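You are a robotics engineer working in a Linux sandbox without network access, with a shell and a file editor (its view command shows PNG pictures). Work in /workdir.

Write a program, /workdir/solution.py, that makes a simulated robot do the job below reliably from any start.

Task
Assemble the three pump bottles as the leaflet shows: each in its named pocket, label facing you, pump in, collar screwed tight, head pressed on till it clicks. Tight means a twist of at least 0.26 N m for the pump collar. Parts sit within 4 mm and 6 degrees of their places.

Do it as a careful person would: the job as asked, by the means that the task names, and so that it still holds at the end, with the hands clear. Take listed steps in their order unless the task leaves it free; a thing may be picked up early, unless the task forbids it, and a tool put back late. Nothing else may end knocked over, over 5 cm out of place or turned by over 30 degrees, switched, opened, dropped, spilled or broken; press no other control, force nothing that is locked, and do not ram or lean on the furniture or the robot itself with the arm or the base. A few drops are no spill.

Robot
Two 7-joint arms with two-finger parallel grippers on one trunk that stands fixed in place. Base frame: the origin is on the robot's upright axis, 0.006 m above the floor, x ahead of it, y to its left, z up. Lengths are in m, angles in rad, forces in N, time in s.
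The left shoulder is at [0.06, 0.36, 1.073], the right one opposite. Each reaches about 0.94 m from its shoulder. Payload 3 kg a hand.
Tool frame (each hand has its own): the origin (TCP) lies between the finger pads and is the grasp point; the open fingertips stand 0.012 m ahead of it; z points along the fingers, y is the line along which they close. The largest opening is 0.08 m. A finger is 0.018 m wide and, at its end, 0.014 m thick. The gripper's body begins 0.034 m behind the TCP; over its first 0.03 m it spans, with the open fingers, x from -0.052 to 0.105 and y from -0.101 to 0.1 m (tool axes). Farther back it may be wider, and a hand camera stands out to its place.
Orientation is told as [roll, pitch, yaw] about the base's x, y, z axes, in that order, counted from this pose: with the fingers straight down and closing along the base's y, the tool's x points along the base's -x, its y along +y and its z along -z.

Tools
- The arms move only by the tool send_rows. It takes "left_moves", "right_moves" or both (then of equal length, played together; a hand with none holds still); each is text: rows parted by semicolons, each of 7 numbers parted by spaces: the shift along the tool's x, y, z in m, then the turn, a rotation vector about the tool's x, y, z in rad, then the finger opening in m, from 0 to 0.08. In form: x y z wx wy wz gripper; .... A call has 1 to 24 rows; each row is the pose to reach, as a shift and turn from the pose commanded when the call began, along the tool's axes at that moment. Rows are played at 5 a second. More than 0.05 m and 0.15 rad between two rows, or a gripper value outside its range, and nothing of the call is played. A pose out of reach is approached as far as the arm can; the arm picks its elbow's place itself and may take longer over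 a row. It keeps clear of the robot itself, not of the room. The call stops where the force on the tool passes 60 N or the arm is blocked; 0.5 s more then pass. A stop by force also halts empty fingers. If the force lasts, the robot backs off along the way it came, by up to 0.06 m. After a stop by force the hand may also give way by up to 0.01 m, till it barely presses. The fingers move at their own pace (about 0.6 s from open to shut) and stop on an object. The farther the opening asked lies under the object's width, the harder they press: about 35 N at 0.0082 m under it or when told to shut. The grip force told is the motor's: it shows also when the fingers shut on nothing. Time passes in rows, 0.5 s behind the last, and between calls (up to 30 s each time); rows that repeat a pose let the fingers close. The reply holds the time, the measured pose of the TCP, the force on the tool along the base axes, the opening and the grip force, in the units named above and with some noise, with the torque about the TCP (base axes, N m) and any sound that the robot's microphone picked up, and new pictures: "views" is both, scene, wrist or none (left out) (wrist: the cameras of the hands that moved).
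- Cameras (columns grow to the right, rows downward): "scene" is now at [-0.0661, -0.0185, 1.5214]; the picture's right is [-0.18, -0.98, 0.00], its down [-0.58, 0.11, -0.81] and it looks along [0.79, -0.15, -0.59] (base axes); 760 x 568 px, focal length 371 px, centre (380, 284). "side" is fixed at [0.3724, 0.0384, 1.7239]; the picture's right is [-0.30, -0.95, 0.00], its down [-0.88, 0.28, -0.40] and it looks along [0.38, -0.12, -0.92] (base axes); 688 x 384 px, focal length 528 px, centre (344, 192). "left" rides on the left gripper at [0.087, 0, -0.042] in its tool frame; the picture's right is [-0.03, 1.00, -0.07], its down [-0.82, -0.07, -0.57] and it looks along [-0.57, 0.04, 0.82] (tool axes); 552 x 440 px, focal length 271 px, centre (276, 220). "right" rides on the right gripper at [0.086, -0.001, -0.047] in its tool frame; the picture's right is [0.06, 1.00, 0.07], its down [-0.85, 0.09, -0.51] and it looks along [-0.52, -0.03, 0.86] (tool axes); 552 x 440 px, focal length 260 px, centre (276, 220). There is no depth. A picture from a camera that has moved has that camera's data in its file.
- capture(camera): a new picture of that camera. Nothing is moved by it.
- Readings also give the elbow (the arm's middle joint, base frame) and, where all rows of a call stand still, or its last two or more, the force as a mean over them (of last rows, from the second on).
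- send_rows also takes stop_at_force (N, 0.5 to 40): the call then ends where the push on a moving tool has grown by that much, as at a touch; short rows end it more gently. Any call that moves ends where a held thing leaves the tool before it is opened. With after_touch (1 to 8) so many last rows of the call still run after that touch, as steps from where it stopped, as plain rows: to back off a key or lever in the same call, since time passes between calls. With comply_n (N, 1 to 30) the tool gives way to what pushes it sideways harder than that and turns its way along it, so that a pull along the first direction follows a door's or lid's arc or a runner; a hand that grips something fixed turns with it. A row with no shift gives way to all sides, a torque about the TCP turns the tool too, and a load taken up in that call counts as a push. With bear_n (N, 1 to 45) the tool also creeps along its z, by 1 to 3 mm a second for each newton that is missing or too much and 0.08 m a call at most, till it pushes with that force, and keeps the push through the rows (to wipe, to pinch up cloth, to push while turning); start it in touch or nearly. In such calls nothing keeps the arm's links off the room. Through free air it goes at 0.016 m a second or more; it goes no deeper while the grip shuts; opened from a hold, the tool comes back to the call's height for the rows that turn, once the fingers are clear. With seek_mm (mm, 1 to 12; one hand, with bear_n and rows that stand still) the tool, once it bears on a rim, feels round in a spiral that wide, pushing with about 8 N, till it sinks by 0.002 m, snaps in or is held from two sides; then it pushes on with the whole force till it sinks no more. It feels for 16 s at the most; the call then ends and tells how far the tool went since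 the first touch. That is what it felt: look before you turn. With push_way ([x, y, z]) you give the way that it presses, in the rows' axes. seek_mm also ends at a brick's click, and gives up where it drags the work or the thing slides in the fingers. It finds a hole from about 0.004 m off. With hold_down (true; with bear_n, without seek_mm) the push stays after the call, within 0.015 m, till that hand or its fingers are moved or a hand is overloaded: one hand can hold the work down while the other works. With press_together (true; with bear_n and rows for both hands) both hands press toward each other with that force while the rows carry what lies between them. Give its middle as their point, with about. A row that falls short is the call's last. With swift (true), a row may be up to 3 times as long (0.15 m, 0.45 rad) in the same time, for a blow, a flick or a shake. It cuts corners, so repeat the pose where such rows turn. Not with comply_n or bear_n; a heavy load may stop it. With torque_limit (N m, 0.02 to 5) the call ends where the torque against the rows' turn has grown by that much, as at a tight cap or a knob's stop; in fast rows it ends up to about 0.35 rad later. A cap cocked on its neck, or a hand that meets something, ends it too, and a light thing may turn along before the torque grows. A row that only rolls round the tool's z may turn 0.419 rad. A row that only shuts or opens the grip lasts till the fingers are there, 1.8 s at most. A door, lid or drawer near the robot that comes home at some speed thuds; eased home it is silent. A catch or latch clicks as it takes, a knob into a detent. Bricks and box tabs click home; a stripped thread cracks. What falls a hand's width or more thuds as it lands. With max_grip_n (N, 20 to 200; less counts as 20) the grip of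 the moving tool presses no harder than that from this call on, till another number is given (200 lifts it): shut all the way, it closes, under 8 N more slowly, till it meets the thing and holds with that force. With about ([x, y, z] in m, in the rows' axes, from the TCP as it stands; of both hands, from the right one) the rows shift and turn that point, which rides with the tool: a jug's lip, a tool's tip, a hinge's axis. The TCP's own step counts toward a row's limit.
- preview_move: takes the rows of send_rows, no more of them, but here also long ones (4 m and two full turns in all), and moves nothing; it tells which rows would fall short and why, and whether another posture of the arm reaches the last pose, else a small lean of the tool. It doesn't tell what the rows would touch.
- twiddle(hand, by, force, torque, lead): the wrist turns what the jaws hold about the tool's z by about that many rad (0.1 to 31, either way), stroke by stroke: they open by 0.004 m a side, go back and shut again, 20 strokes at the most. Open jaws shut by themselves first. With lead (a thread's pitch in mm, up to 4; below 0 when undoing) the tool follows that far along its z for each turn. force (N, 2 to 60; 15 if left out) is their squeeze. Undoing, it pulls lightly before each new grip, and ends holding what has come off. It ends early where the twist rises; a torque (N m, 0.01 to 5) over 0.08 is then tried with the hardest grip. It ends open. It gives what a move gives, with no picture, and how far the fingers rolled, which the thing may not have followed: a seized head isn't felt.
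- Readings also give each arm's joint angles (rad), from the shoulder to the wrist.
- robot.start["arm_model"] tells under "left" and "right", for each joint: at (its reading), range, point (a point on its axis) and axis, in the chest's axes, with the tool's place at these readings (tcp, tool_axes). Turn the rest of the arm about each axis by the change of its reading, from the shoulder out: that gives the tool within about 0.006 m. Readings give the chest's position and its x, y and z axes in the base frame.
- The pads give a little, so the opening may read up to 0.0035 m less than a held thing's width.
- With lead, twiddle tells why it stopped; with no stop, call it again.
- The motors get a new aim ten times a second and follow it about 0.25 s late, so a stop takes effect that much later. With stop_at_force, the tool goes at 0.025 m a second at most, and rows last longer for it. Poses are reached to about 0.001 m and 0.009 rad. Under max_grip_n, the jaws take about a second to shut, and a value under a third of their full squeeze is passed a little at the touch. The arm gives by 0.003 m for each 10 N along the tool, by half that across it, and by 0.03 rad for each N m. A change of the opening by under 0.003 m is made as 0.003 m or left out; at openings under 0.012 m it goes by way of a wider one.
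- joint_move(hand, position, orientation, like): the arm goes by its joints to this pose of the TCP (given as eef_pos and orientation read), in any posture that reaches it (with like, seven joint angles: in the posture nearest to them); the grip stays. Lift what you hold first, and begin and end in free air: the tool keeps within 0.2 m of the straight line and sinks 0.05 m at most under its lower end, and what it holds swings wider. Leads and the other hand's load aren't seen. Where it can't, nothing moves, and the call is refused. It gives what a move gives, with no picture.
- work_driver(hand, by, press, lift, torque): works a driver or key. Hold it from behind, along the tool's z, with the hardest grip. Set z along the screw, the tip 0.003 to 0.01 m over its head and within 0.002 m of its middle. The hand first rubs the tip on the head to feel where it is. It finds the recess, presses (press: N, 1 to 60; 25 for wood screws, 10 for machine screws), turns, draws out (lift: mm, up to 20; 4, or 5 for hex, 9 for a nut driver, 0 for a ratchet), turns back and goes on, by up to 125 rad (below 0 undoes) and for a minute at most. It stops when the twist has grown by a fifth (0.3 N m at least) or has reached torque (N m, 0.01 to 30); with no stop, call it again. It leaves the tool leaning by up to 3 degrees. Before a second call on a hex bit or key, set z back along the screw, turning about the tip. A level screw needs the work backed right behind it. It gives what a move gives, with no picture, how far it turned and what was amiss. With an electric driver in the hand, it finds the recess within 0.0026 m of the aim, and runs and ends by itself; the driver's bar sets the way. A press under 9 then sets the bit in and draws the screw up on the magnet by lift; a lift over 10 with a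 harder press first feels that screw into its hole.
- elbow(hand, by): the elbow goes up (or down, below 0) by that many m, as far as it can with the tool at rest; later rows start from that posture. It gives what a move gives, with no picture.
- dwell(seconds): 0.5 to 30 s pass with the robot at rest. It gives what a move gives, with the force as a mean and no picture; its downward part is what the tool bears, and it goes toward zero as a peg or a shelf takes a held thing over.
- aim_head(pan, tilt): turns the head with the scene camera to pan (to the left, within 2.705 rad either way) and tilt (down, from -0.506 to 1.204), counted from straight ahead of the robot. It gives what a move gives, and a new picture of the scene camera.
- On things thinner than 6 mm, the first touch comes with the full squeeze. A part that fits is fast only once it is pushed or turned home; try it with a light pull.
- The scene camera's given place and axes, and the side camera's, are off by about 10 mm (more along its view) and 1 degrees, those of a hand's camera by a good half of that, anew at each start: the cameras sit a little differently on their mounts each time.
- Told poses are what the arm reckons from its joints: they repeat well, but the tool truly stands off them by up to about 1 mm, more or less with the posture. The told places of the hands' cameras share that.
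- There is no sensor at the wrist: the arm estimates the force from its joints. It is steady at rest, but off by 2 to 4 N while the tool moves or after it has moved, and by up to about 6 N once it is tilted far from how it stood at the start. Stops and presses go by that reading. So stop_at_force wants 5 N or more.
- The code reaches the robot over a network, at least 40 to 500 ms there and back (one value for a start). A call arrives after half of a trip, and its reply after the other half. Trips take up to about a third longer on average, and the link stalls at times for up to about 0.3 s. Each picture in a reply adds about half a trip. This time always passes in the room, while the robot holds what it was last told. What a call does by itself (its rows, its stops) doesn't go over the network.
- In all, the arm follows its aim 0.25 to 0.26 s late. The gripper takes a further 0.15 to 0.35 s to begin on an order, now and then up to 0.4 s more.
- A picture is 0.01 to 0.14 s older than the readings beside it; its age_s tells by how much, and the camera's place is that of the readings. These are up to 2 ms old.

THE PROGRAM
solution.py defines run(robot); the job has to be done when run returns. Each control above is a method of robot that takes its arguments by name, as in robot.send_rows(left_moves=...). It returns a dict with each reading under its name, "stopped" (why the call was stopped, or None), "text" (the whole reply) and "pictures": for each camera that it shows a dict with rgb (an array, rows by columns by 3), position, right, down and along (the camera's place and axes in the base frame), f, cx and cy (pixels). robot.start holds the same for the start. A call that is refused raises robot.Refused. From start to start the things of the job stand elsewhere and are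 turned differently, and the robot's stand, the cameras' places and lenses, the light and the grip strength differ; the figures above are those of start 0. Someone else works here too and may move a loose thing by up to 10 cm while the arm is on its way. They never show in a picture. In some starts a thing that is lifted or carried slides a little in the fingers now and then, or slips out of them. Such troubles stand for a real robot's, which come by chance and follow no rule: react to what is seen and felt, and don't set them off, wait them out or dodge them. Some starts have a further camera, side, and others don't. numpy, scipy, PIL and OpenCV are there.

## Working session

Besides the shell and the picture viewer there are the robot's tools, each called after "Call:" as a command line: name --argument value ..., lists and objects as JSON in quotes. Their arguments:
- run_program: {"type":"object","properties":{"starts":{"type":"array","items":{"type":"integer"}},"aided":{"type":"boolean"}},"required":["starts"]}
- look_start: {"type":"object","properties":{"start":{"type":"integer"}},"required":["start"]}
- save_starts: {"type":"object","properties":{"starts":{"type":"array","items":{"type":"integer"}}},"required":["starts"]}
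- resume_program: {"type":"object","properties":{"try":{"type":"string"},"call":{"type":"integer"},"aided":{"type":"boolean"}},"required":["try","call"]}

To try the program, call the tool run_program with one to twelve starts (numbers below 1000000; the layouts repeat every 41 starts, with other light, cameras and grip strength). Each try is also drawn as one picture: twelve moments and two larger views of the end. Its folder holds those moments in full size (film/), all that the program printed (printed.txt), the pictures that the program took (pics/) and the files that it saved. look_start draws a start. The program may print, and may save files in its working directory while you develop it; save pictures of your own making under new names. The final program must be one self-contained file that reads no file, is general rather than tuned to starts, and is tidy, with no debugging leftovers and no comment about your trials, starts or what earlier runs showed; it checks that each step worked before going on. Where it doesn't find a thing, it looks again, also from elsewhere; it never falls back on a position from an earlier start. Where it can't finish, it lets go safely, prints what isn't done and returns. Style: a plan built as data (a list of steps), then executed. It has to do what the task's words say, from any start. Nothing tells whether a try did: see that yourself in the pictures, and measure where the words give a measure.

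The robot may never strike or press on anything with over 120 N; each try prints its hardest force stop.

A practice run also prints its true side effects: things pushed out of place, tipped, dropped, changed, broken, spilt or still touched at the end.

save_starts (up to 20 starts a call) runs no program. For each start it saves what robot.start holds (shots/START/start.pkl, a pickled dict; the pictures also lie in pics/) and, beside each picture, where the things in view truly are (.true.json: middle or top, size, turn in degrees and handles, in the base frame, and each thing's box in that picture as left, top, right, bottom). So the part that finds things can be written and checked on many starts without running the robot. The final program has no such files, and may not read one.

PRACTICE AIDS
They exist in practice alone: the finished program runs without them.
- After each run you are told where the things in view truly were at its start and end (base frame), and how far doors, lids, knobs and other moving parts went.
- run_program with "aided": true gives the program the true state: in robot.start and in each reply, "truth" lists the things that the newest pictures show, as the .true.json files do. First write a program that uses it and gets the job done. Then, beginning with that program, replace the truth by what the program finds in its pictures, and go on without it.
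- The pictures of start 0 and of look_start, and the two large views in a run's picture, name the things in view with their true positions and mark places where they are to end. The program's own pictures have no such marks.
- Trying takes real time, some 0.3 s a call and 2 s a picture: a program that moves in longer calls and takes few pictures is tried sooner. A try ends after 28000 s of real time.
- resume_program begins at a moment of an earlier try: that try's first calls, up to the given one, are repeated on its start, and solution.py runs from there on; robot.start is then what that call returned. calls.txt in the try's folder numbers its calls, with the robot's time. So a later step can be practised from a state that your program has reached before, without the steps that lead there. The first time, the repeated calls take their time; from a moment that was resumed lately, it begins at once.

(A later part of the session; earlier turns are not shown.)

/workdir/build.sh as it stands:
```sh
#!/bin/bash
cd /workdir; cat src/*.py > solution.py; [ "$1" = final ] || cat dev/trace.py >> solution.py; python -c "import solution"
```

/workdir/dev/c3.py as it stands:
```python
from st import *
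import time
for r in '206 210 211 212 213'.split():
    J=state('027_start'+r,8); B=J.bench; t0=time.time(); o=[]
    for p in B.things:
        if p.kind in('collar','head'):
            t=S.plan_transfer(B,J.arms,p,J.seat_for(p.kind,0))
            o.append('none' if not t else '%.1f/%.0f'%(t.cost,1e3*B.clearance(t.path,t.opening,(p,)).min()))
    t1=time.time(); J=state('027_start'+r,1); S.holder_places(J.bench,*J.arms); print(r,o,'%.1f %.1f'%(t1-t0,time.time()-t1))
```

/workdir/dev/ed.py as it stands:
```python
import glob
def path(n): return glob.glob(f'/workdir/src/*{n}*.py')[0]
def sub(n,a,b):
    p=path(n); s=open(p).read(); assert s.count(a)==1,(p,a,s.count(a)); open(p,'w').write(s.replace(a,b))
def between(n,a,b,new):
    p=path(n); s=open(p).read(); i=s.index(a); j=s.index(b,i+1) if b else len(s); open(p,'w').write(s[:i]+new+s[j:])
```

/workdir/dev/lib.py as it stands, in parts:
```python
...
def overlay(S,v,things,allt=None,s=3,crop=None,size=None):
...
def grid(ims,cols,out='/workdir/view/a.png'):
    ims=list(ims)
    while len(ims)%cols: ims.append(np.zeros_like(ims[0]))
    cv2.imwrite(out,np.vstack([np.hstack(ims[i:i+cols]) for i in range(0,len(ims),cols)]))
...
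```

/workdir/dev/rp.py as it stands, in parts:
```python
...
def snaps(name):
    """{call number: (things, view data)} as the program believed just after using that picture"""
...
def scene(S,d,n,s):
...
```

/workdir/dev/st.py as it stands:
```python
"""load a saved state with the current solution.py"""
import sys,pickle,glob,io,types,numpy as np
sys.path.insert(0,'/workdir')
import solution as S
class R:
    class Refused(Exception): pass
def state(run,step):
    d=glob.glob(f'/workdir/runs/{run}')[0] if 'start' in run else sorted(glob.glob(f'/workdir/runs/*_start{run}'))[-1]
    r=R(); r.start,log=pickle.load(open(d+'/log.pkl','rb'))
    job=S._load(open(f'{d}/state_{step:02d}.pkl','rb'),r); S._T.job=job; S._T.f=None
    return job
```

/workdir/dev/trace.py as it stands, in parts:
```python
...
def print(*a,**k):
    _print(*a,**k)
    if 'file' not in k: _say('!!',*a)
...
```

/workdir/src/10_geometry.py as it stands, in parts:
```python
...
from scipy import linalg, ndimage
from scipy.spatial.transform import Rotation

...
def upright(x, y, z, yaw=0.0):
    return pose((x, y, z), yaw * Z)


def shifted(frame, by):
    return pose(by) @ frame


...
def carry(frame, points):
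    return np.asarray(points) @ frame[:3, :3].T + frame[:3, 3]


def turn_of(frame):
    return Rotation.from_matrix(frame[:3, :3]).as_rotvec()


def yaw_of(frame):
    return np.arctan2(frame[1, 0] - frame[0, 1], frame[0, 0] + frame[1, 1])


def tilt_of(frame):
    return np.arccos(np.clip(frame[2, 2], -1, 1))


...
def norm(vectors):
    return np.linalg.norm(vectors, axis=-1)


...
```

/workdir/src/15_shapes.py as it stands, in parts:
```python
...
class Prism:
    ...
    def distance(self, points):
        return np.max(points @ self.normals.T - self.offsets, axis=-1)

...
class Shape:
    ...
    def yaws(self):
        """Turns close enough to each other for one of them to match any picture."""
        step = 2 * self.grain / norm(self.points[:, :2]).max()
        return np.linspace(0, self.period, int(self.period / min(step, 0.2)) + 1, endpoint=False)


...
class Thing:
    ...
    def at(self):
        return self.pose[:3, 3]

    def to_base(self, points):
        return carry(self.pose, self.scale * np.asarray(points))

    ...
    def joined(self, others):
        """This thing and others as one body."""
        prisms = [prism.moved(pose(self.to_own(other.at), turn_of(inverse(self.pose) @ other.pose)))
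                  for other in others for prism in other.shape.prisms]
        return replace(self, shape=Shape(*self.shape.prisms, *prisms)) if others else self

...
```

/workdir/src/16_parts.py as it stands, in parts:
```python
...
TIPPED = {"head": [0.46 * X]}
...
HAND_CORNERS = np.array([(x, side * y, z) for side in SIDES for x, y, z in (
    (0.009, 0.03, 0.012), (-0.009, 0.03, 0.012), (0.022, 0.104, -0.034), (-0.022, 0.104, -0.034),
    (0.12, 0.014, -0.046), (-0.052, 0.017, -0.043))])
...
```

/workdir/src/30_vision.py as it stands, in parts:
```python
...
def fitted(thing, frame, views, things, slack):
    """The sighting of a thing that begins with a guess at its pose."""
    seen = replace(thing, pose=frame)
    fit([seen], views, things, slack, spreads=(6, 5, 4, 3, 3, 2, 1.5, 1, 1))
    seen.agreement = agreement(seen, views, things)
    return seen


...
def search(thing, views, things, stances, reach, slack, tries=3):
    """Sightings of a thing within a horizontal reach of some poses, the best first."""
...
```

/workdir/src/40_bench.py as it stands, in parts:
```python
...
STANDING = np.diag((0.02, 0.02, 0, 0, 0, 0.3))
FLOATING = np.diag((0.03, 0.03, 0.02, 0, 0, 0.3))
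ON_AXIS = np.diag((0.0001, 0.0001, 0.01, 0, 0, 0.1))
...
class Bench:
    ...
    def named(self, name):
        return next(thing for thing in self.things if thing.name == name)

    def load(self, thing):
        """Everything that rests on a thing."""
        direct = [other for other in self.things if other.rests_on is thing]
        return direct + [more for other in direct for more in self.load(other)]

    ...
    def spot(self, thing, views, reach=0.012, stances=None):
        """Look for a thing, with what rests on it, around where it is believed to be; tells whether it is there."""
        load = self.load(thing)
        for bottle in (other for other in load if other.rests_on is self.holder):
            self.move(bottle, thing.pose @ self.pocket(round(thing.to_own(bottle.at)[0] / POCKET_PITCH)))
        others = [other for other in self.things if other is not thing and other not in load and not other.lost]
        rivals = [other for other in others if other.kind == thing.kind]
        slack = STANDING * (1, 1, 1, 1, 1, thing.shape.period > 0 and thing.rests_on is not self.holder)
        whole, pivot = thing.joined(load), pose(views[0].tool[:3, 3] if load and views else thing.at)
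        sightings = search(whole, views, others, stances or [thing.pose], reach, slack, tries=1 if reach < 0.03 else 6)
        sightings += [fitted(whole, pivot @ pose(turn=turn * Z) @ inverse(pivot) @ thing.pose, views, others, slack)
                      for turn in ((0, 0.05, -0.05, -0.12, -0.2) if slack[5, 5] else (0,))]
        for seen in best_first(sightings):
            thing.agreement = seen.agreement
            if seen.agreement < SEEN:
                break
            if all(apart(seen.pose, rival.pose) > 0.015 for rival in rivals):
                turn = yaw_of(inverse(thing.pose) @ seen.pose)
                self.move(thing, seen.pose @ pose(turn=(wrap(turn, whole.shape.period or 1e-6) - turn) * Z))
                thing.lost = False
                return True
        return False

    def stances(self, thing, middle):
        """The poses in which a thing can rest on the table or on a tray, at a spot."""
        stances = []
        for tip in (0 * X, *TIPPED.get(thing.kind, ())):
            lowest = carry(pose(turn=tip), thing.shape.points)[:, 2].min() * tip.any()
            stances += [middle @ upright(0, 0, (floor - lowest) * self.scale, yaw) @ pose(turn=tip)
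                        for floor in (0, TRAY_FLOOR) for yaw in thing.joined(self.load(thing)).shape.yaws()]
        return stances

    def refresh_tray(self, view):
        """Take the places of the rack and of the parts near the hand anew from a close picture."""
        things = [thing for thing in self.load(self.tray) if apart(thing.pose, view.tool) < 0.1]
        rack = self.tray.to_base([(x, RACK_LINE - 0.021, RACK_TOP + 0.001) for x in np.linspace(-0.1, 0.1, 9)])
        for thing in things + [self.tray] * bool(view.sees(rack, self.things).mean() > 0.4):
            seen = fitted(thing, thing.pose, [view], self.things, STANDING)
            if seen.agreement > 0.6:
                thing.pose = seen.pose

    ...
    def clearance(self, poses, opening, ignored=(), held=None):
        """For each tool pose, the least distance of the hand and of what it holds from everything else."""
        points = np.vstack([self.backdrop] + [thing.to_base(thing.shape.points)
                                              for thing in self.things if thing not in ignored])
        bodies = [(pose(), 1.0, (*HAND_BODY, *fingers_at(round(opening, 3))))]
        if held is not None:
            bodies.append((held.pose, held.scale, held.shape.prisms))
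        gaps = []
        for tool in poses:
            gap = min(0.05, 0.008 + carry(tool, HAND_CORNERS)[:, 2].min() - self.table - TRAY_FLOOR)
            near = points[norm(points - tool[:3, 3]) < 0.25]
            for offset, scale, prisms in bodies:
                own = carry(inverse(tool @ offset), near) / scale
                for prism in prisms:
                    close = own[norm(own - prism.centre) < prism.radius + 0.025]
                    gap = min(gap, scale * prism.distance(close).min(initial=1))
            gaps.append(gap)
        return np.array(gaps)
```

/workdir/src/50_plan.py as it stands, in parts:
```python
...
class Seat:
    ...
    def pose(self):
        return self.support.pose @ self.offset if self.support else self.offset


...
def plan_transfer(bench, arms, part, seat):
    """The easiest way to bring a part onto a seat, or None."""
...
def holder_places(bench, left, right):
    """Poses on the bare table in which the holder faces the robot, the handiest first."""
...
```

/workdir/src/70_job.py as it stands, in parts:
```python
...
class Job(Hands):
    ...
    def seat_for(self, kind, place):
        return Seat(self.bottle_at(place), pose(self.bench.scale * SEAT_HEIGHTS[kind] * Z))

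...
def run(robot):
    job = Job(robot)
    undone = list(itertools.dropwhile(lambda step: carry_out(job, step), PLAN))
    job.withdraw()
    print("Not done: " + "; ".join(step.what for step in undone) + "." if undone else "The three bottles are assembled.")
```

```bash
cd /workdir/dev; sed -n 1,60p ../src/15_shapes.py; cat > c2.py <<'E'
from rp import *
import time
S=load(); d,sn=snaps('211'); ims=[]
for n in(161,174):
    B,v=scene(S,d,n,sn[n]); h=B.named('third head')
    T=[t for t in sn[n]['truth'] if t['tilt']>5][0]; print(T)
    st=B.stances(h,S.upright(*h.at[:2],B.table)); print(len(st))
    for s in S.search(h,[v],B.things,st,.16,S.STANDING,6): print(round(s.agreement,2),s.to_base((0,-.01275,.011)),np.degrees([S.yaw_of(s.pose),S.tilt_of(s.pose)]))
    p=S.upright(0,0,st[-1][2,3],np.radians(66))@S.pose(turn=.46*S.X); h.pose=p; h.pose=S.shifted(p,(T['centre']-h.to_base((0,-.01275,.011)))*(1,1,0))
    s=S.fitted(h,h.pose,[v],B.things,S.STANDING); print('true',s.agreement,s.to_base((0,-.01275,.011)))
    ims.append(overlay(S,v,[s],B.things,6,s.at,(500,500)))
grid(ims,2)
E
python c2.py
```

```text
# ---------------------------------------------------------------- shapes

PAINTS = ("plain", "black", "pale", "wood", "brass", "brown", "green", "blue")
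EDGE = np.dtype([("point", float, 3), ("direction", float, 3), ("faces", float, (2, 3)), ("sharp", bool),
                 ("rounding", float), ("margin", float), ("paint", int)])


class Prism:
    """An upright convex prism: its planes and points along its edges. Without a paint, it isn't looked for."""

    def __init__(self, outline, low, high, paint, rounding=0.0, creases=True):
        foot, top = (np.column_stack([outline, np.full(len(outline), z)]) for z in (low, high))
        following = np.roll(np.arange(len(outline)), -1)
        sides = unit(np.cross(foot[following] - foot, Z))
        self.rounding = rounding
        self.normals = np.vstack([sides, Z, -Z])
        self.offsets = np.append(dot(sides, foot), [high, -low]) + rounding
        self.centre = (foot + top).mean(axis=0) / 2
        self.radius = norm(top - self.centre).max() + rounding

        spacing = np.clip(self.radius / 8, 0.003, 0.008)
        margin = np.clip(0.4 * np.min(dot(sides, foot - self.centre) + rounding), self.radius / 14, 0.009)
        edges = []
        for this, then in enumerate(following):
            for start, end, face, sharp in ((foot[this], foot[then], -Z, creases),
                                            (top[this], top[then], Z, creases),
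                                            (foot[then], top[then], sides[then], creases and len(outline) == 4)):
                count = int(norm(end - start) / spacing + 0.8)
                edges += [(start + (end - start) * (index + 0.5) / count, unit(end - start), (sides[this], face),
                           sharp, rounding, margin, PAINTS.index(paint) if paint else -1) for index in range(count)]
        self.edges = np.array(edges, EDGE)

    def moved(self, frame):
        other, turn = copy.deepcopy(self), frame[:3, :3].T
        other.centre, other.normals = carry(frame, self.centre), self.normals @ turn
        other.offsets += other.normals @ frame[:3, 3]
        other.edges["point"] = carry(frame, self.edges["point"])
        for name in ("direction", "faces"):
            other.edges[name] = self.edges[name] @ turn
        return other

    def distance(self, points):
        return np.max(points @ self.normals.T - self.offsets, axis=-1)

    def hides(self, eye, points):
        """Whether the lines from the eye to the points pass through the prism."""
        gap = self.normals @ eye - self.offsets + 0.0005 + 0.3 * self.rounding
        rate = (points - eye) @ self.normals.T + 1e-12
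        cut = -gap / rate
        return np.max(np.where(rate < 0, cut, 0), axis=1) < np.min(np.where(rate > 0, cut, 1), axis=1, initial=1)


def box(length, width, low, high, paint="plain", x=0.0, y=0.0, rounding=0.0):
    corners = np.array([(-1, -1), (1, -1), (1, 1), (-1, 1)]) * (length / 2 - rounding, width / 2 - rounding)
    return Prism(corners + (x, y), low + rounding, high - rounding, paint, rounding, high > low and not rounding)


def rod(radius, low, high, paint="plain"):
    circle = level(np.arange(24) * np.pi / 12)[:, :2]
{'name': 'pump head', 'centre': [0.644, -0.01, 0.761], 'size': [0.024, 0.049, 0.021], 'yaw': 66.0, 'tilt': 26, 'foot_top_z': [0.739, 0.782]}
128
0.82 [ 0.632  -0.1063  0.7634] [160.0909   0.    ]
0.79 [ 0.699  -0.1839  0.7586] [-21.984   0.   ]
0.4 [ 0.6411 -0.0089  0.7586] [64.4564  0.    ]
0.37 [0.6082 0.045  0.7586] [-114.9029    0.    ]
0.31 [ 0.6089 -0.0922  0.7634] [-143.5131    0.    ]
0.0 [0.5951 0.0734 0.7634] [101.25   0.  ]
true 0.5789353831783293 [ 0.6449 -0.0103  0.7606]
{'name': 'pump head', 'centre': [0.65, -0.011, 0.761], 'size': [0.024, 0.049, 0.021], 'yaw': 66.0, 'tilt': 26, 'foot_top_z': [0.739, 0.782]}
128
0.81 [ 0.6363 -0.106   0.7634] [159.86   0.  ]
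0.73 [ 0.704  -0.1846  0.7586] [-22.3182   0.    ]
0.39 [ 0.6512 -0.0114  0.7586] [61.7743  0.    ]
0.35 [0.6047 0.0259 0.7586] [-58.3341   0.    ]
0.29 [ 0.6141 -0.0919  0.7634] [-147.7306    0.    ]
0.26 [0.5979 0.023  0.7634] [103.5211   0.    ]
true 0.5971160543347082 [ 0.6501 -0.0106  0.7606]
```

View /workdir/view/a.png

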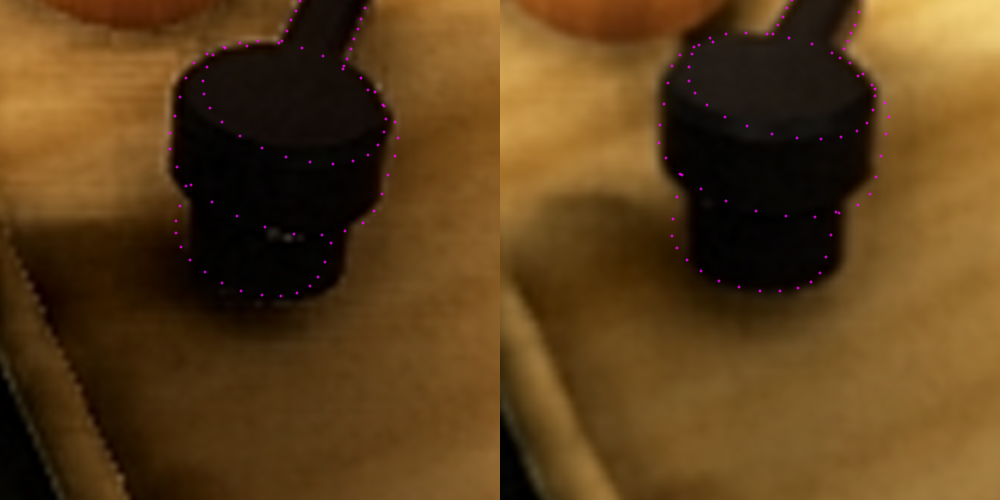

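```bash
cd /workdir/dev; cat > c4.py <<'E'
from st import *
import cProfile,pstats
J=state('027_start212',8); B=J.bench
def f():
    for p in B.things:
        if p.kind in('collar','head'): S.plan_transfer(B,J.arms,p,J.seat_for(p.kind,0))
    K=state('027_start212',1); S.holder_places(K.bench,*K.arms)
cProfile.run('f()','/tmp/p'); pstats.Stats('/tmp/p').sort_stats('cumtime').print_stats(16); print([(t.name,len(t.shape.points)) for t in B.things],len(B.backdrop))
E
python c4.py | cut -c1-150 | tail -24
```

```text
   Ordered by: cumulative time
   List reduced from 254 to 16 due to restriction <16>

   ncalls  tottime  percall  cumtime  percall filename:lineno(function)
        1    0.000    0.000   42.049   42.049 {built-in method builtins.exec}
        1    0.000    0.000   42.049   42.049 <string>:1(<module>)
        1    0.007    0.007   42.049   42.049 /workdir/dev/c4.py:4(f)
     5967    0.095    0.000   40.481    0.007 /workdir/solution.py:1076(path_cost)
      768    0.112    0.000   40.126    0.052 /workdir/solution.py:1088(picks)
     4444    9.367    0.002   38.323    0.009 /workdir/solution.py:961(clearance)
        1    0.007    0.007   21.600   21.600 /workdir/solution.py:1201(holder_places)
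   454389    0.388    0.000   21.598    0.000 /workdir/solution.py:77(norm)
        6    0.018    0.003   21.511    3.585 /workdir/solution.py:1187(crowding_cost)
      322    0.002    0.000   21.376    0.066 /workdir/solution.py:1193(<genexpr>)
        6    0.000    0.000   20.414    3.402 /workdir/solution.py:1818(w)
        6    0.030    0.005   20.411    3.402 /workdir/solution.py:1111(plan_transfer)
  1288533   19.655    0.000   19.655    0.000 {method 'reduce' of 'numpy.ufunc' objects}
   380634    1.652    0.000    4.198    0.000 /workdir/solution.py:148(distance)


[('holder', 344), ('brown bottle', 224), ('green bottle', 224), ('blue bottle', 224), ('first pump', 336), ('second pump', 336), ('third pump', 336), 
```

```bash
cd /workdir/dev; cat > e27.py <<'E'
from ed import *
sub('10','from scipy.spatial.transform import Rotation','from scipy.spatial.distance import cdist\nfrom scipy.spatial.transform import Rotation')
between('40','        gaps = []\n',None,'''        poses = np.asarray(poses)
        points = points[cdist(poses[:, :3, 3], points).min(axis=0) < 0.25]
        lowest = (poses[:, 2, :3] @ HAND_CORNERS.T).min(axis=1) + poses[:, 2, 3]
        gaps = np.minimum(0.05, 0.008 + lowest - self.table - TRAY_FLOOR)
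        for offset, scale, prisms in bodies:
            centres, radii = (scale * np.array([getattr(prism, name) for prism in prisms]) for name in ("centre", "radius"))
            for index, frame in enumerate(poses @ offset):
                for prism, close in zip(prisms, cdist(carry(frame, centres), points) < radii[:, None] + 0.025):
                    if close.any():
                        own = (points[close] - frame[:3, 3]) @ frame[:3, :3] / scale
                        gaps[index] = min(gaps[index], scale * prism.distance(own).min())
        return gaps
''')
between('40','    def stances(','    def refresh_tray','''    def stances(self, thing, middle):
        """For each face on which a thing can rest: its poses at a spot, on the table and on a tray."""
        for tip in (0 * X, *TIPPED.get(thing.kind, ())):
            lowest = carry(pose(turn=tip), thing.shape.points)[:, 2].min() * tip.any()
            yield [middle @ upright(0, 0, (floor - lowest) * self.scale, yaw) @ pose(turn=tip)
                   for floor in (0, TRAY_FLOOR) for yaw in thing.joined(self.load(thing)).shape.yaws()]

''')
sub('40','''        sightings = search(whole, views, others, stances or [thing.pose], reach, slack, tries=1 if reach < 0.03 else 6)
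''','''        sightings = [seen for poses in stances or [[thing.pose]] for seen in search(
            whole, views, others, poses, reach, LYING if stances and tilt_of(poses[0]) else slack, 6 if stances else 1)]
''')
sub('40','''FLOATING =''','''LYING = np.diag((0.02, 0.02, 0.001, 0.1, 0.1, 0.3))
FLOATING =''')
E
python e27.py; cd ..; ./build.sh; cd dev; python c3.py; cat > c2.py <<'E'
from rp import *
import time
S=load(); d,sn=snaps('211')
for ns in((161,),(167,),(174,180)):
    B,v=scene(S,d,ns[0],sn[ns[0]]); V=[scene(S,d,n,sn[n])[1] for n in ns]; h=B.named('third head'); B.spot(B.tray,V); t=time.time()
    print(B.spot(h,V,.16,B.stances(h,S.upright(*h.at[:2],B.table))),h.agreement,h.to_base((0,-.01275,.011)),np.degrees([S.yaw_of(h.pose),S.tilt_of(h.pose)]),[(t['centre'],t['yaw']) for t in sn[ns[0]]['truth'] if t['tilt']>5],time.time()-t)
E
python c2.py
```

```text
206 ['0.7/7', '1.9/4', '0.2/7', '0.2/8', '4.6/2', '0.0/14'] 2.5 5.6
210 ['1.2/8', '5.5/2', '1.2/8', '3.0/2', '0.5/8', '2.6/3'] 4.5 5.2
211 ['5.0/1', '6.2/1', '5.0/1', '0.3/14', '4.6/2', '1.2/4'] 7.0 3.2
212 ['0.3/7', '0.2/7', '1.1/6', '3.9/2', '1.2/5', '5.7/2'] 5.2 6.2
213 ['1.1/7', '1.7/3', '0.5/10', '0.5/11', '0.2/10', '1.2/5'] 4.2 5.7
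True 0.43099110752144487 [ 0.6479 -0.012   0.7634] [63.2541  0.    ] [([0.644, -0.01, 0.761], 66.0)] 5.363097667694092
True 0.5521384182379526 [0.6218 0.0776 0.7586] [-90.   0.] [([0.647, -0.01, 0.761], 66.0)] 5.509847402572632
True 0.49283558889887974 [ 0.6525 -0.0119  0.7634] [61.2096  0.    ] [([0.65, -0.011, 0.761], 66.0)] 10.598660707473755
```

```bash
cd /workdir/dev; cat > c2.py <<'E'
from rp import *
import time
S=load(); d,sn=snaps('211'); ims=[]
for n in(161,167,174):
    B,v=scene(S,d,n,sn[n]); h=B.named('third head')
    st=list(B.stances(h,S.upright(*h.at[:2],B.table)))[1]
    R=S.search(h,[v],B.things,st,.16,S.LYING,6)
    for s in R[:3]: print(round(s.agreement,2),s.to_base((0,-.01275,.011)),np.degrees([S.yaw_of(s.pose),S.tilt_of(s.pose)]))
    s=min(R,key=lambda s:S.norm(s.at-h.at)); print(s.agreement,S.turn_of(S.upright(0,0,0,-S.yaw_of(s.pose))@s.pose))
    v.rgb=np.uint8(255*(v.rgb/255)**.5); ims.append(overlay(S,v,[s],B.things,4,s.to_base((0,-.01275,.011)),(400,400)))
grid(ims,3)
E
python c2.py
```

```text
0.76 [ 0.6365 -0.1162  0.7542] [130.9468  31.2278]
0.47 [ 0.6955 -0.1581  0.7568] [-158.0051   22.0637]
0.4 [ 0.6302 -0.0057  0.7593] [33.8872 31.6923]
0.33067336376919665 [ 0.4012  0.107  -0.    ]
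0.72 [ 0.6392 -0.1163  0.7546] [132.3254  28.579 ]
0.67 [ 0.6468 -0.011   0.7617] [63.9797 27.0643]
0.48 [ 0.6924 -0.1596  0.7592] [-131.3976   14.0518]
0.6703130823725113 [0.4416 0.1678 0.    ]
0.65 [ 0.6416 -0.1149  0.7553] [130.481   27.1976]
0.45 [ 0.7165 -0.1788  0.7566] [50.9013 23.565 ]
0.4 [0.6322 0.0049 0.7634] [-154.7375   17.6642]
0.37762881013277577 [ 0.2625  0.069  -0.    ]
```

View /workdir/view/a.png

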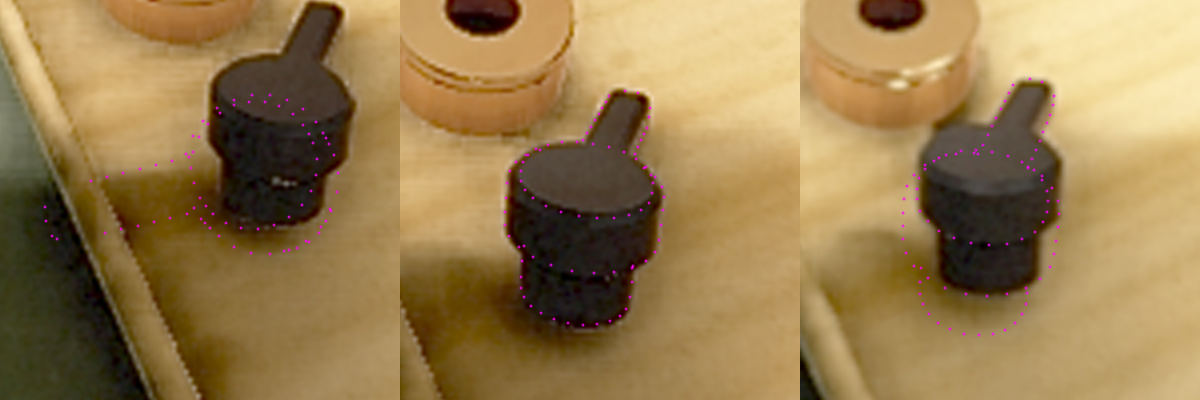

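Call:
run_program --starts '[207,211,214,215,216,217,218,219]' --aided true

```text
start 207: the program ran to its end; ended at 920 s after 498 calls; force stops 2, the hardest at 60 N; side effects: none; picture: runs/029_start207/film.png
truly, at the start (base frame, m): stone bottle holder middle [0.818, -0.008, 0.758], turned -174.0 degrees; brown shampoo bottle middle [0.76, 0.258, 0.8], turned -177.0 degrees; pump with dip tube middle [0.809, -0.289, 0.82], turned 147.0 degrees; green conditioner bottle middle [0.655, 0.345, 0.8], turned -47.0 degrees; pump with dip tube middle [0.795, -0.358, 0.82], turned 86.0 degrees; blue body wash bottle middle [0.688, 0.205, 0.8], turned 150.0 degrees; pump with dip tube middle [0.78, -0.427, 0.82], turned -166.0 degrees; pump collar middle [0.754, -0.295, 0.753], turned 161.0 degrees; pump head middle [0.683, -0.235, 0.756], turned 162.0 degrees; pump collar middle [0.727, -0.365, 0.753], turned -99.0 degrees; pump head middle [0.664, -0.345, 0.756], turned 13.0 degrees; pump collar middle [0.701, -0.432, 0.753], turned -144.0 degrees; pump head middle [0.665, -0.408, 0.756], turned -25.0 degrees; bottle tray middle [0.728, 0.273, 0.749], turned -85.0 degrees
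truly, at the end (base frame, m): stone bottle holder middle [0.646, -0.036, 0.758], turned -92.0 degrees; brown shampoo bottle middle [0.648, 0.043, 0.805], turned -92.0 degrees; pump with dip tube middle [0.643, -0.116, 0.825], turned 158.0 degrees; green conditioner bottle middle [0.645, -0.036, 0.805], turned -92.0 degrees; pump with dip tube middle [0.648, 0.043, 0.825], turned 136.0 degrees; blue body wash bottle middle [0.643, -0.115, 0.805], turned -92.0 degrees; pump with dip tube middle [0.645, -0.036, 0.825], turned -119.0 degrees; pump collar middle [0.645, -0.036, 0.856], turned -153.0 degrees; pump head middle [0.631, -0.115, 0.895], turned -93.0 degrees; pump collar middle [0.648, 0.043, 0.856], turned -46.0 degrees; pump head middle [0.633, -0.035, 0.895], turned -93.0 degrees; pump collar middle [0.643, -0.115, 0.856], turned -126.0 degrees; pump head middle [0.636, 0.043, 0.895], turned -90.0 degrees
Trying to put the right head on: the second head does not sit in its place.
The three bottles are assembled.
clock 919.5 calls 498 cpu 58

start 211: the program ran to its end; ended at 425 s after 223 calls; force stops 0; side effects: none; picture: runs/029_start211/film.png
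truly, at the start (base frame, m): stone bottle holder middle [0.763, 0.184, 0.765], turned 27.0 degrees; brown shampoo bottle middle [0.757, 0.542, 0.809], turned 29.0 degrees; pump with dip tube middle [0.742, 0.015, 0.829], turned -65.0 degrees; green conditioner bottle middle [0.665, 0.524, 0.809], turned 78.0 degrees; pump with dip tube middle [0.769, -0.053, 0.829], turned 30.0 degrees; blue body wash bottle middle [0.704, 0.615, 0.809], turned 154.0 degrees; pump with dip tube middle [0.796, -0.121, 0.829], turned 133.0 degrees; pump collar middle [0.677, 0.008, 0.761], turned -83.0 degrees; pump head middle [0.636, -0.009, 0.763], turned 65.0 degrees; pump collar middle [0.72, -0.083, 0.761], turned -78.0 degrees; pump head middle [0.628, -0.104, 0.763], turned 159.0 degrees; pump collar middle [0.748, -0.131, 0.761], turned 106.0 degrees; pump head middle [0.69, -0.175, 0.763], turned -19.0 degrees; pump tray middle [0.71, -0.077, 0.806], turned -68.0 degrees
truly, at the end (base frame, m): stone bottle holder middle [0.59, 0.168, 0.765], turned -82.0 degrees; brown shampoo bottle middle [0.579, 0.249, 0.814], turned -82.0 degrees; pump with dip tube middle [0.58, 0.249, 0.835], turned -51.0 degrees; green conditioner bottle middle [0.59, 0.168, 0.814], turned -82.0 degrees; pump with dip tube middle [0.589, 0.168, 0.835], turned 50.0 degrees; blue body wash bottle middle [0.601, 0.086, 0.814], turned -82.0 degrees; pump with dip tube middle [0.601, 0.086, 0.835], turned 144.0 degrees; pump collar middle [0.678, 0.009, 0.761], turned -84.0 degrees; pump head middle [0.638, -0.009, 0.763], turned 65.0 degrees; pump collar middle [0.721, -0.083, 0.761], turned -78.0 degrees; pump head middle [0.629, -0.103, 0.763], turned 159.0 degrees; pump collar middle [0.749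, -0.131, 0.761], turned 105.0 degrees; pump head middle [0.691, -0.174, 0.763], turned -19.0 degrees
Trying to stand the right bottle in its pocket: the label does not face the front.
Trying to lay the left collar on: the fingers met something on their way to the third collar.
Trying to lay the left collar on: the fingers met something on their way to the third collar.
Trying to lay the left collar on: the fingers met something on their way to the third collar.
Trying to lay the left collar on: the fingers met something on their way to the third collar.
Trying to lay the left collar on: the fingers met something on their way to the third collar.
Not done: lay the left collar on; screw the left collar tight; lay the middle collar on; screw the middle collar tight; lay the right collar on; screw the right collar tight; put the left head on; press the left head home; point the left spout to the front; put the middle head on; press the middle head home; point the middle spout to the front; put the right head on; press the right head home; point the right spout to the front; check the finished set.
clock 424.5 calls 223 cpu 41

start 214: the program ran to its end; ended at 756 s after 481 calls; force stops 0; side effects: none; picture: runs/029_start214/film.png
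truly, at the start (base frame, m): stone bottle holder middle [0.792, -0.038, 0.765], turned 174.0 degrees; brown shampoo bottle middle [0.651, 0.277, 0.808], turned -156.0 degrees; pump with dip tube middle [0.789, -0.192, 0.827], turned 111.0 degrees; green conditioner bottle middle [0.718, 0.352, 0.808], turned -116.0 degrees; pump with dip tube middle [0.804, -0.26, 0.827], turned -158.0 degrees; blue body wash bottle middle [0.633, 0.438, 0.808], turned 62.0 degrees; pump with dip tube middle [0.82, -0.329, 0.827], turned 166.0 degrees; pump collar middle [0.723, -0.223, 0.761], turned -166.0 degrees; pump head middle [0.654, -0.217, 0.763], turned -100.0 degrees; pump collar middle [0.744, -0.284, 0.761], turned 44.0 degrees; pump head middle [0.664, -0.295, 0.763], turned 12.0 degrees; pump collar middle [0.747, -0.347, 0.761], turned -69.0 degrees; pump head middle [0.677, -0.361, 0.763], turned -29.0 degrees; bottle tray middle [0.686, 0.367, 0.757], turned -88.0 degrees; pump tray middle [0.745, -0.274, 0.805], turned -77.0 degrees
truly, at the end (base frame, m): stone bottle holder middle [0.647, 0.046, 0.765], turned -95.0 degrees; brown shampoo bottle middle [0.654, 0.125, 0.812], turned -95.0 degrees; pump with dip tube middle [0.647, 0.046, 0.833], turned 116.0 degrees; green conditioner bottle middle [0.647, 0.046, 0.812], turned -95.0 degrees; pump with dip tube middle [0.654, 0.125, 0.833], turned -130.0 degrees; blue body wash bottle middle [0.64, -0.033, 0.812], turned -95.0 degrees; pump with dip tube middle [0.64, -0.033, 0.833], turned 179.0 degrees; pump collar middle [0.654, 0.125, 0.863], turned -143.0 degrees; pump head middle [0.642, 0.127, 0.902], turned -96.0 degrees; pump collar middle [0.64, -0.033, 0.863], turned 47.0 degrees; pump head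 middle [0.628, -0.032, 0.902], turned -95.0 degrees; pump collar middle [0.647, 0.046, 0.863], turned -56.0 degrees; pump head middle [0.635, 0.048, 0.902], turned -95.0 degrees; bottle tray middle [0.686, 0.367, 0.757], turned -88.0 degrees
The three bottles are assembled.
clock 755.8 calls 481 cpu 57

start 215: the program ran to its end; ended at 871 s after 526 calls; force stops 1, the hardest at 60 N; side effects: none; picture: runs/029_start215/film.png
truly, at the start (base frame, m): stone bottle holder middle [0.665, 0.071, 0.76], turned -88.0 degrees; brown shampoo bottle middle [0.725, 0.337, 0.802], turned 135.0 degrees; pump with dip tube middle [0.81, -0.182, 0.821], turned 155.0 degrees; green conditioner bottle middle [0.67, 0.518, 0.802], turned -103.0 degrees; pump with dip tube middle [0.821, -0.251, 0.821], turned -150.0 degrees; blue body wash bottle middle [0.757, 0.434, 0.802], turned -44.0 degrees; pump with dip tube middle [0.833, -0.319, 0.821], turned 88.0 degrees; pump collar middle [0.733, -0.19, 0.756], turned 31.0 degrees; pump head middle [0.687, -0.2, 0.758], turned 142.0 degrees; pump collar middle [0.751, -0.243, 0.756], turned -25.0 degrees; pump head middle [0.701, -0.28, 0.758], turned -172.0 degrees; pump collar middle [0.765, -0.346, 0.756], turned 0.0 degrees; pump head middle [0.693, -0.338, 0.758], turned -63.0 degrees; pump tray middle [0.762, -0.261, 0.799], turned -80.0 degrees
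truly, at the end (base frame, m): stone bottle holder middle [0.659, 0.02, 0.76], turned -91.0 degrees; brown shampoo bottle middle [0.662, 0.099, 0.806], turned -91.0 degrees; pump with dip tube middle [0.659, 0.02, 0.827], turned 160.0 degrees; green conditioner bottle middle [0.66, 0.02, 0.806], turned -90.0 degrees; pump with dip tube middle [0.661, 0.099, 0.827], turned -86.0 degrees; blue body wash bottle middle [0.658, -0.057, 0.806], turned -91.0 degrees; pump with dip tube middle [0.659, -0.057, 0.827], turned 114.0 degrees; pump collar middle [0.662, 0.099, 0.857], turned 58.0 degrees; pump head middle [0.647, -0.057, 0.895], turned -91.0 degrees; pump collar middle [0.66, 0.02, 0.857], turned -17.0 degrees; pump head middle [0.647, 0.02, 0.895], turned -92.0 degrees; pump collar middle [0.658, -0.057, 0.857], turned 45.0 degrees; pump head middle [0.649, 0.098, 0.895], turned -88.0 degrees
Trying to put the middle head on: the third head does not sit in its place.
The three bottles are assembled.
clock 870.5 calls 526 cpu 64

start 216: the program ran to its end; ended at 95 s after 45 calls; force stops 0; side effects: none; picture: runs/029_start216/film.png
truly, at the start (base frame, m): stone bottle holder middle [0.84, 0.136, 0.751], turned 175.0 degrees; brown shampoo bottle middle [0.718, 0.484, 0.799], turned 71.0 degrees; pump with dip tube middle [0.824, -0.097, 0.822], turned 47.0 degrees; green conditioner bottle middle [0.766, 0.338, 0.799], turned -101.0 degrees; pump with dip tube middle [0.819, -0.177, 0.822], turned -83.0 degrees; blue body wash bottle middle [0.852, 0.401, 0.799], turned 62.0 degrees; pump with dip tube middle [0.814, -0.256, 0.822], turned -4.0 degrees; pump collar middle [0.763, -0.091, 0.746], turned -55.0 degrees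; pump head middle [0.669, -0.066, 0.749], turned -76.0 degrees; pump collar middle [0.752, -0.152, 0.746], turned -86.0 degrees; pump head middle [0.681, -0.154, 0.749], turned -86.0 degrees; pump collar middle [0.747, -0.275, 0.746], turned -52.0 degrees; pump head middle [0.675, -0.274, 0.749], turned 65.0 degrees; pump tray middle [0.75, -0.172, 0.796], turned -94.0 degrees; bottle tray middle [0.791, 0.416, 0.74], turned -86.0 degrees
truly, at the end (base frame, m): stone bottle holder middle [0.84, 0.136, 0.751], turned 175.0 degrees; brown shampoo bottle middle [0.718, 0.484, 0.799], turned 71.0 degrees; pump with dip tube middle [0.824, -0.097, 0.822], turned 47.0 degrees; green conditioner bottle middle [0.766, 0.338, 0.799], turned -101.0 degrees; pump with dip tube middle [0.819, -0.177, 0.822], turned -83.0 degrees; blue body wash bottle middle [0.852, 0.401, 0.799], turned 62.0 degrees; pump with dip tube middle [0.814, -0.256, 0.822], turned -4.0 degrees; pump collar middle [0.763, -0.091, 0.746], turned -55.0 degrees; pump head middle [0.669, -0.066, 0.749], turned -76.0 degrees; pump collar middle [0.752, -0.152, 0.746], turned -86.0 degrees; pump head middle [0.681, -0.154, 0.749], turned -86.0 degrees; pump collar middle [0.747, -0.275, 0.746], turned -52.0 degrees; pump head middle [0.675, -0.274, 0.749], turned 65.0 degrees
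Trying to set the holder with its name plates to the front: there is no room to turn the holder.
Trying to set the holder with its name plates to the front: there is no room to turn the holder.
Trying to set the holder with its name plates to the front: there is no room to turn the holder.
Trying to set the holder with its name plates to the front: there is no room to turn the holder.
Trying to set the holder with its name plates to the front: there is no room to turn the holder.
Not done: set the holder with its name plates to the front; stand the right bottle in its pocket; stand the middle bottle in its pocket; stand the left bottle in its pocket; put the left pump in; put the middle pump in; put the right pump in; lay the left collar on; screw the left collar tight; lay the middle collar on; screw the middle collar tight; lay the right collar on; screw the right collar tight; put the left head on; press the left head home; point the left spout to the front; put the middle head on; press the middle head home; point the middle spout to the front; put the right head on; press the right head home; point the right spout to the front; check the finished set.
clock 95.0 calls 45 cpu 19

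start 217: the program ran to its end; ended at 906 s after 608 calls; force stops 0; side effects: none; picture: runs/029_start217/film.png
truly, at the start (base frame, m): stone bottle holder middle [0.727, 0.028, 0.767], turned 158.0 degrees; brown shampoo bottle middle [0.751, 0.363, 0.813], turned -38.0 degrees; pump with dip tube middle [0.772, -0.159, 0.834], turned 161.0 degrees; green conditioner bottle middle [0.657, 0.418, 0.813], turned 140.0 degrees; pump with dip tube middle [0.762, -0.235, 0.834], turned -33.0 degrees; blue body wash bottle middle [0.662, 0.303, 0.813], turned 41.0 degrees; pump with dip tube middle [0.752, -0.312, 0.834], turned -47.0 degrees; pump collar middle [0.705, -0.139, 0.762], turned -70.0 degrees; pump head middle [0.607, -0.149, 0.765], turned -44.0 degrees; pump collar middle [0.704, -0.225, 0.762], turned 140.0 degrees; pump head middle [0.607, -0.226, 0.765], turned 144.0 degrees; pump collar middle [0.678, -0.287, 0.762], turned 27.0 degrees; pump head middle [0.596, -0.308, 0.765], turned 64.0 degrees; pump tray middle [0.696, -0.227, 0.81], turned -97.0 degrees; bottle tray middle [0.711, 0.348, 0.756], turned -93.0 degrees
truly, at the end (base frame, m): stone bottle holder middle [0.65, 0.071, 0.767], turned -97.0 degrees; brown shampoo bottle middle [0.662, 0.157, 0.818], turned -99.0 degrees; pump with dip tube middle [0.65, 0.071, 0.84], turned -109.0 degrees; green conditioner bottle middle [0.651, 0.071, 0.818], turned -98.0 degrees; pump with dip tube middle [0.661, 0.156, 0.84], turned 7.0 degrees; blue body wash bottle middle [0.64, -0.014, 0.818], turned -98.0 degrees; pump with dip tube middle [0.639, -0.014, 0.84], turned -7.0 degrees; pump collar middle [0.64, -0.014, 0.874], turned -179.0 degrees; pump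 head middle [0.637, 0.072, 0.916], turned -97.0 degrees; pump collar middle [0.651, 0.071, 0.874], turned 24.0 degrees; pump head middle [0.626, -0.013, 0.916], turned -98.0 degrees; pump collar middle [0.662, 0.157, 0.874], turned -112.0 degrees; pump head middle [0.648, 0.158, 0.916], turned -97.0 degrees
The three bottles are assembled.
clock 905.5 calls 608 cpu 65

start 218: the program ran to its end; ended at 830 s after 559 calls; force stops 2, the hardest at 60 N; side effects: none; picture: runs/029_start218/film.png
truly, at the start (base frame, m): stone bottle holder middle [0.792, 0.095, 0.752], turned -58.0 degrees; brown shampoo bottle middle [0.729, 0.331, 0.798], turned -98.0 degrees; pump with dip tube middle [0.726, -0.154, 0.819], turned 40.0 degrees; green conditioner bottle middle [0.734, 0.504, 0.798], turned -87.0 degrees; pump with dip tube middle [0.718, -0.229, 0.819], turned 39.0 degrees; blue body wash bottle middle [0.794, 0.446, 0.798], turned -74.0 degrees; pump with dip tube middle [0.71, -0.305, 0.819], turned 20.0 degrees; pump collar middle [0.674, -0.141, 0.748], turned -78.0 degrees; pump head middle [0.594, -0.167, 0.75], turned 81.0 degrees; pump collar middle [0.665, -0.222, 0.748], turned 57.0 degrees; pump head middle [0.567, -0.223, 0.75], turned -107.0 degrees; pump collar middle [0.65, -0.288, 0.748], turned 75.0 degrees; pump head middle [0.566, -0.303, 0.75], turned -91.0 degrees; pump tray middle [0.652, -0.222, 0.795], turned -96.0 degrees; bottle tray middle [0.755, 0.431, 0.742], turned -88.0 degrees
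truly, at the end (base frame, m): stone bottle holder middle [0.615, 0.102, 0.752], turned -90.0 degrees; brown shampoo bottle middle [0.616, 0.188, 0.803], turned -90.0 degrees; pump with dip tube middle [0.615, 0.017, 0.825], turned 48.0 degrees; green conditioner bottle middle [0.616, 0.103, 0.803], turned -90.0 degrees; pump with dip tube middle [0.615, 0.187, 0.825], turned 103.0 degrees; blue body wash bottle middle [0.615, 0.017, 0.803], turned -90.0 degrees; pump with dip tube middle [0.616, 0.103, 0.825], turned 60.0 degrees; pump collar middle [0.615, 0.017, 0.858], turned -152.0 degrees; pump head middle [0.602, 0.017, 0.9], turned -91.0 degrees; pump collar middle [0.616, 0.103, 0.858], turned -2.0 degrees; pump head middle [0.603, 0.103, 0.9], turned -91.0 degrees; pump collar middle [0.616, 0.188, 0.858], turned 7.0 degrees; pump head middle [0.603, 0.187, 0.9], turned -91.0 degrees
Trying to screw the right collar tight: the hand was stopped on the collar.
The three bottles are assembled.
clock 829.5 calls 559 cpu 62

start 219: the program ran to its end; ended at 799 s after 434 calls; force stops 1, the hardest at 60 N; side effects: none; picture: runs/029_start219/film.png
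truly, at the start (base frame, m): stone bottle holder middle [0.782, 0.123, 0.764], turned 152.0 degrees; brown shampoo bottle middle [0.768, 0.413, 0.808], turned -58.0 degrees; pump with dip tube middle [0.702, -0.159, 0.829], turned -135.0 degrees; green conditioner bottle middle [0.763, 0.515, 0.808], turned -128.0 degrees; pump with dip tube middle [0.695, -0.233, 0.829], turned 97.0 degrees; blue body wash bottle middle [0.671, 0.439, 0.808], turned -174.0 degrees; pump with dip tube middle [0.688, -0.307, 0.829], turned 168.0 degrees; pump collar middle [0.648, -0.149, 0.76], turned -128.0 degrees; pump head middle [0.571, -0.136, 0.762], turned -76.0 degrees; pump collar middle [0.607, -0.231, 0.76], turned 102.0 degrees; pump head middle [0.553, -0.201, 0.762], turned -131.0 degrees; pump collar middle [0.635, -0.281, 0.76], turned 122.0 degrees; pump head middle [0.546, -0.283, 0.762], turned 43.0 degrees; pump tray middle [0.631, -0.227, 0.806], turned -95.0 degrees; bottle tray middle [0.751, 0.452, 0.754], turned -131.0 degrees
truly, at the end (base frame, m): stone bottle holder middle [0.612, 0.081, 0.764], turned -90.0 degrees; brown shampoo bottle middle [0.612, 0.164, 0.814], turned -90.0 degrees; pump with dip tube middle [0.612, 0.081, 0.835], turned -112.0 degrees; green conditioner bottle middle [0.612, 0.081, 0.814], turned -90.0 degrees; pump with dip tube middle [0.612, 0.164, 0.835], turned 149.0 degrees; blue body wash bottle middle [0.613, -0.002, 0.814], turned -91.0 degrees; pump with dip tube middle [0.613, -0.002, 0.835], turned -167.0 degrees; pump collar middle [0.612, 0.081, 0.867], turned -78.0 degrees; pump head middle [0.599, 0.081, 0.908], turned -90.0 degrees; pump collar middle [0.612, 0.164, 0.867], turned -102.0 degrees; pump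 head middle [0.6, 0.164, 0.908], turned -91.0 degrees; pump collar middle [0.613, -0.002, 0.867], turned -112.0 degrees; pump head middle [0.6, -0.002, 0.908], turned -92.0 degrees; pump tray middle [0.631, -0.227, 0.806], turned -96.0 degrees
The three bottles are assembled.
clock 798.7 calls 434 cpu 63
```

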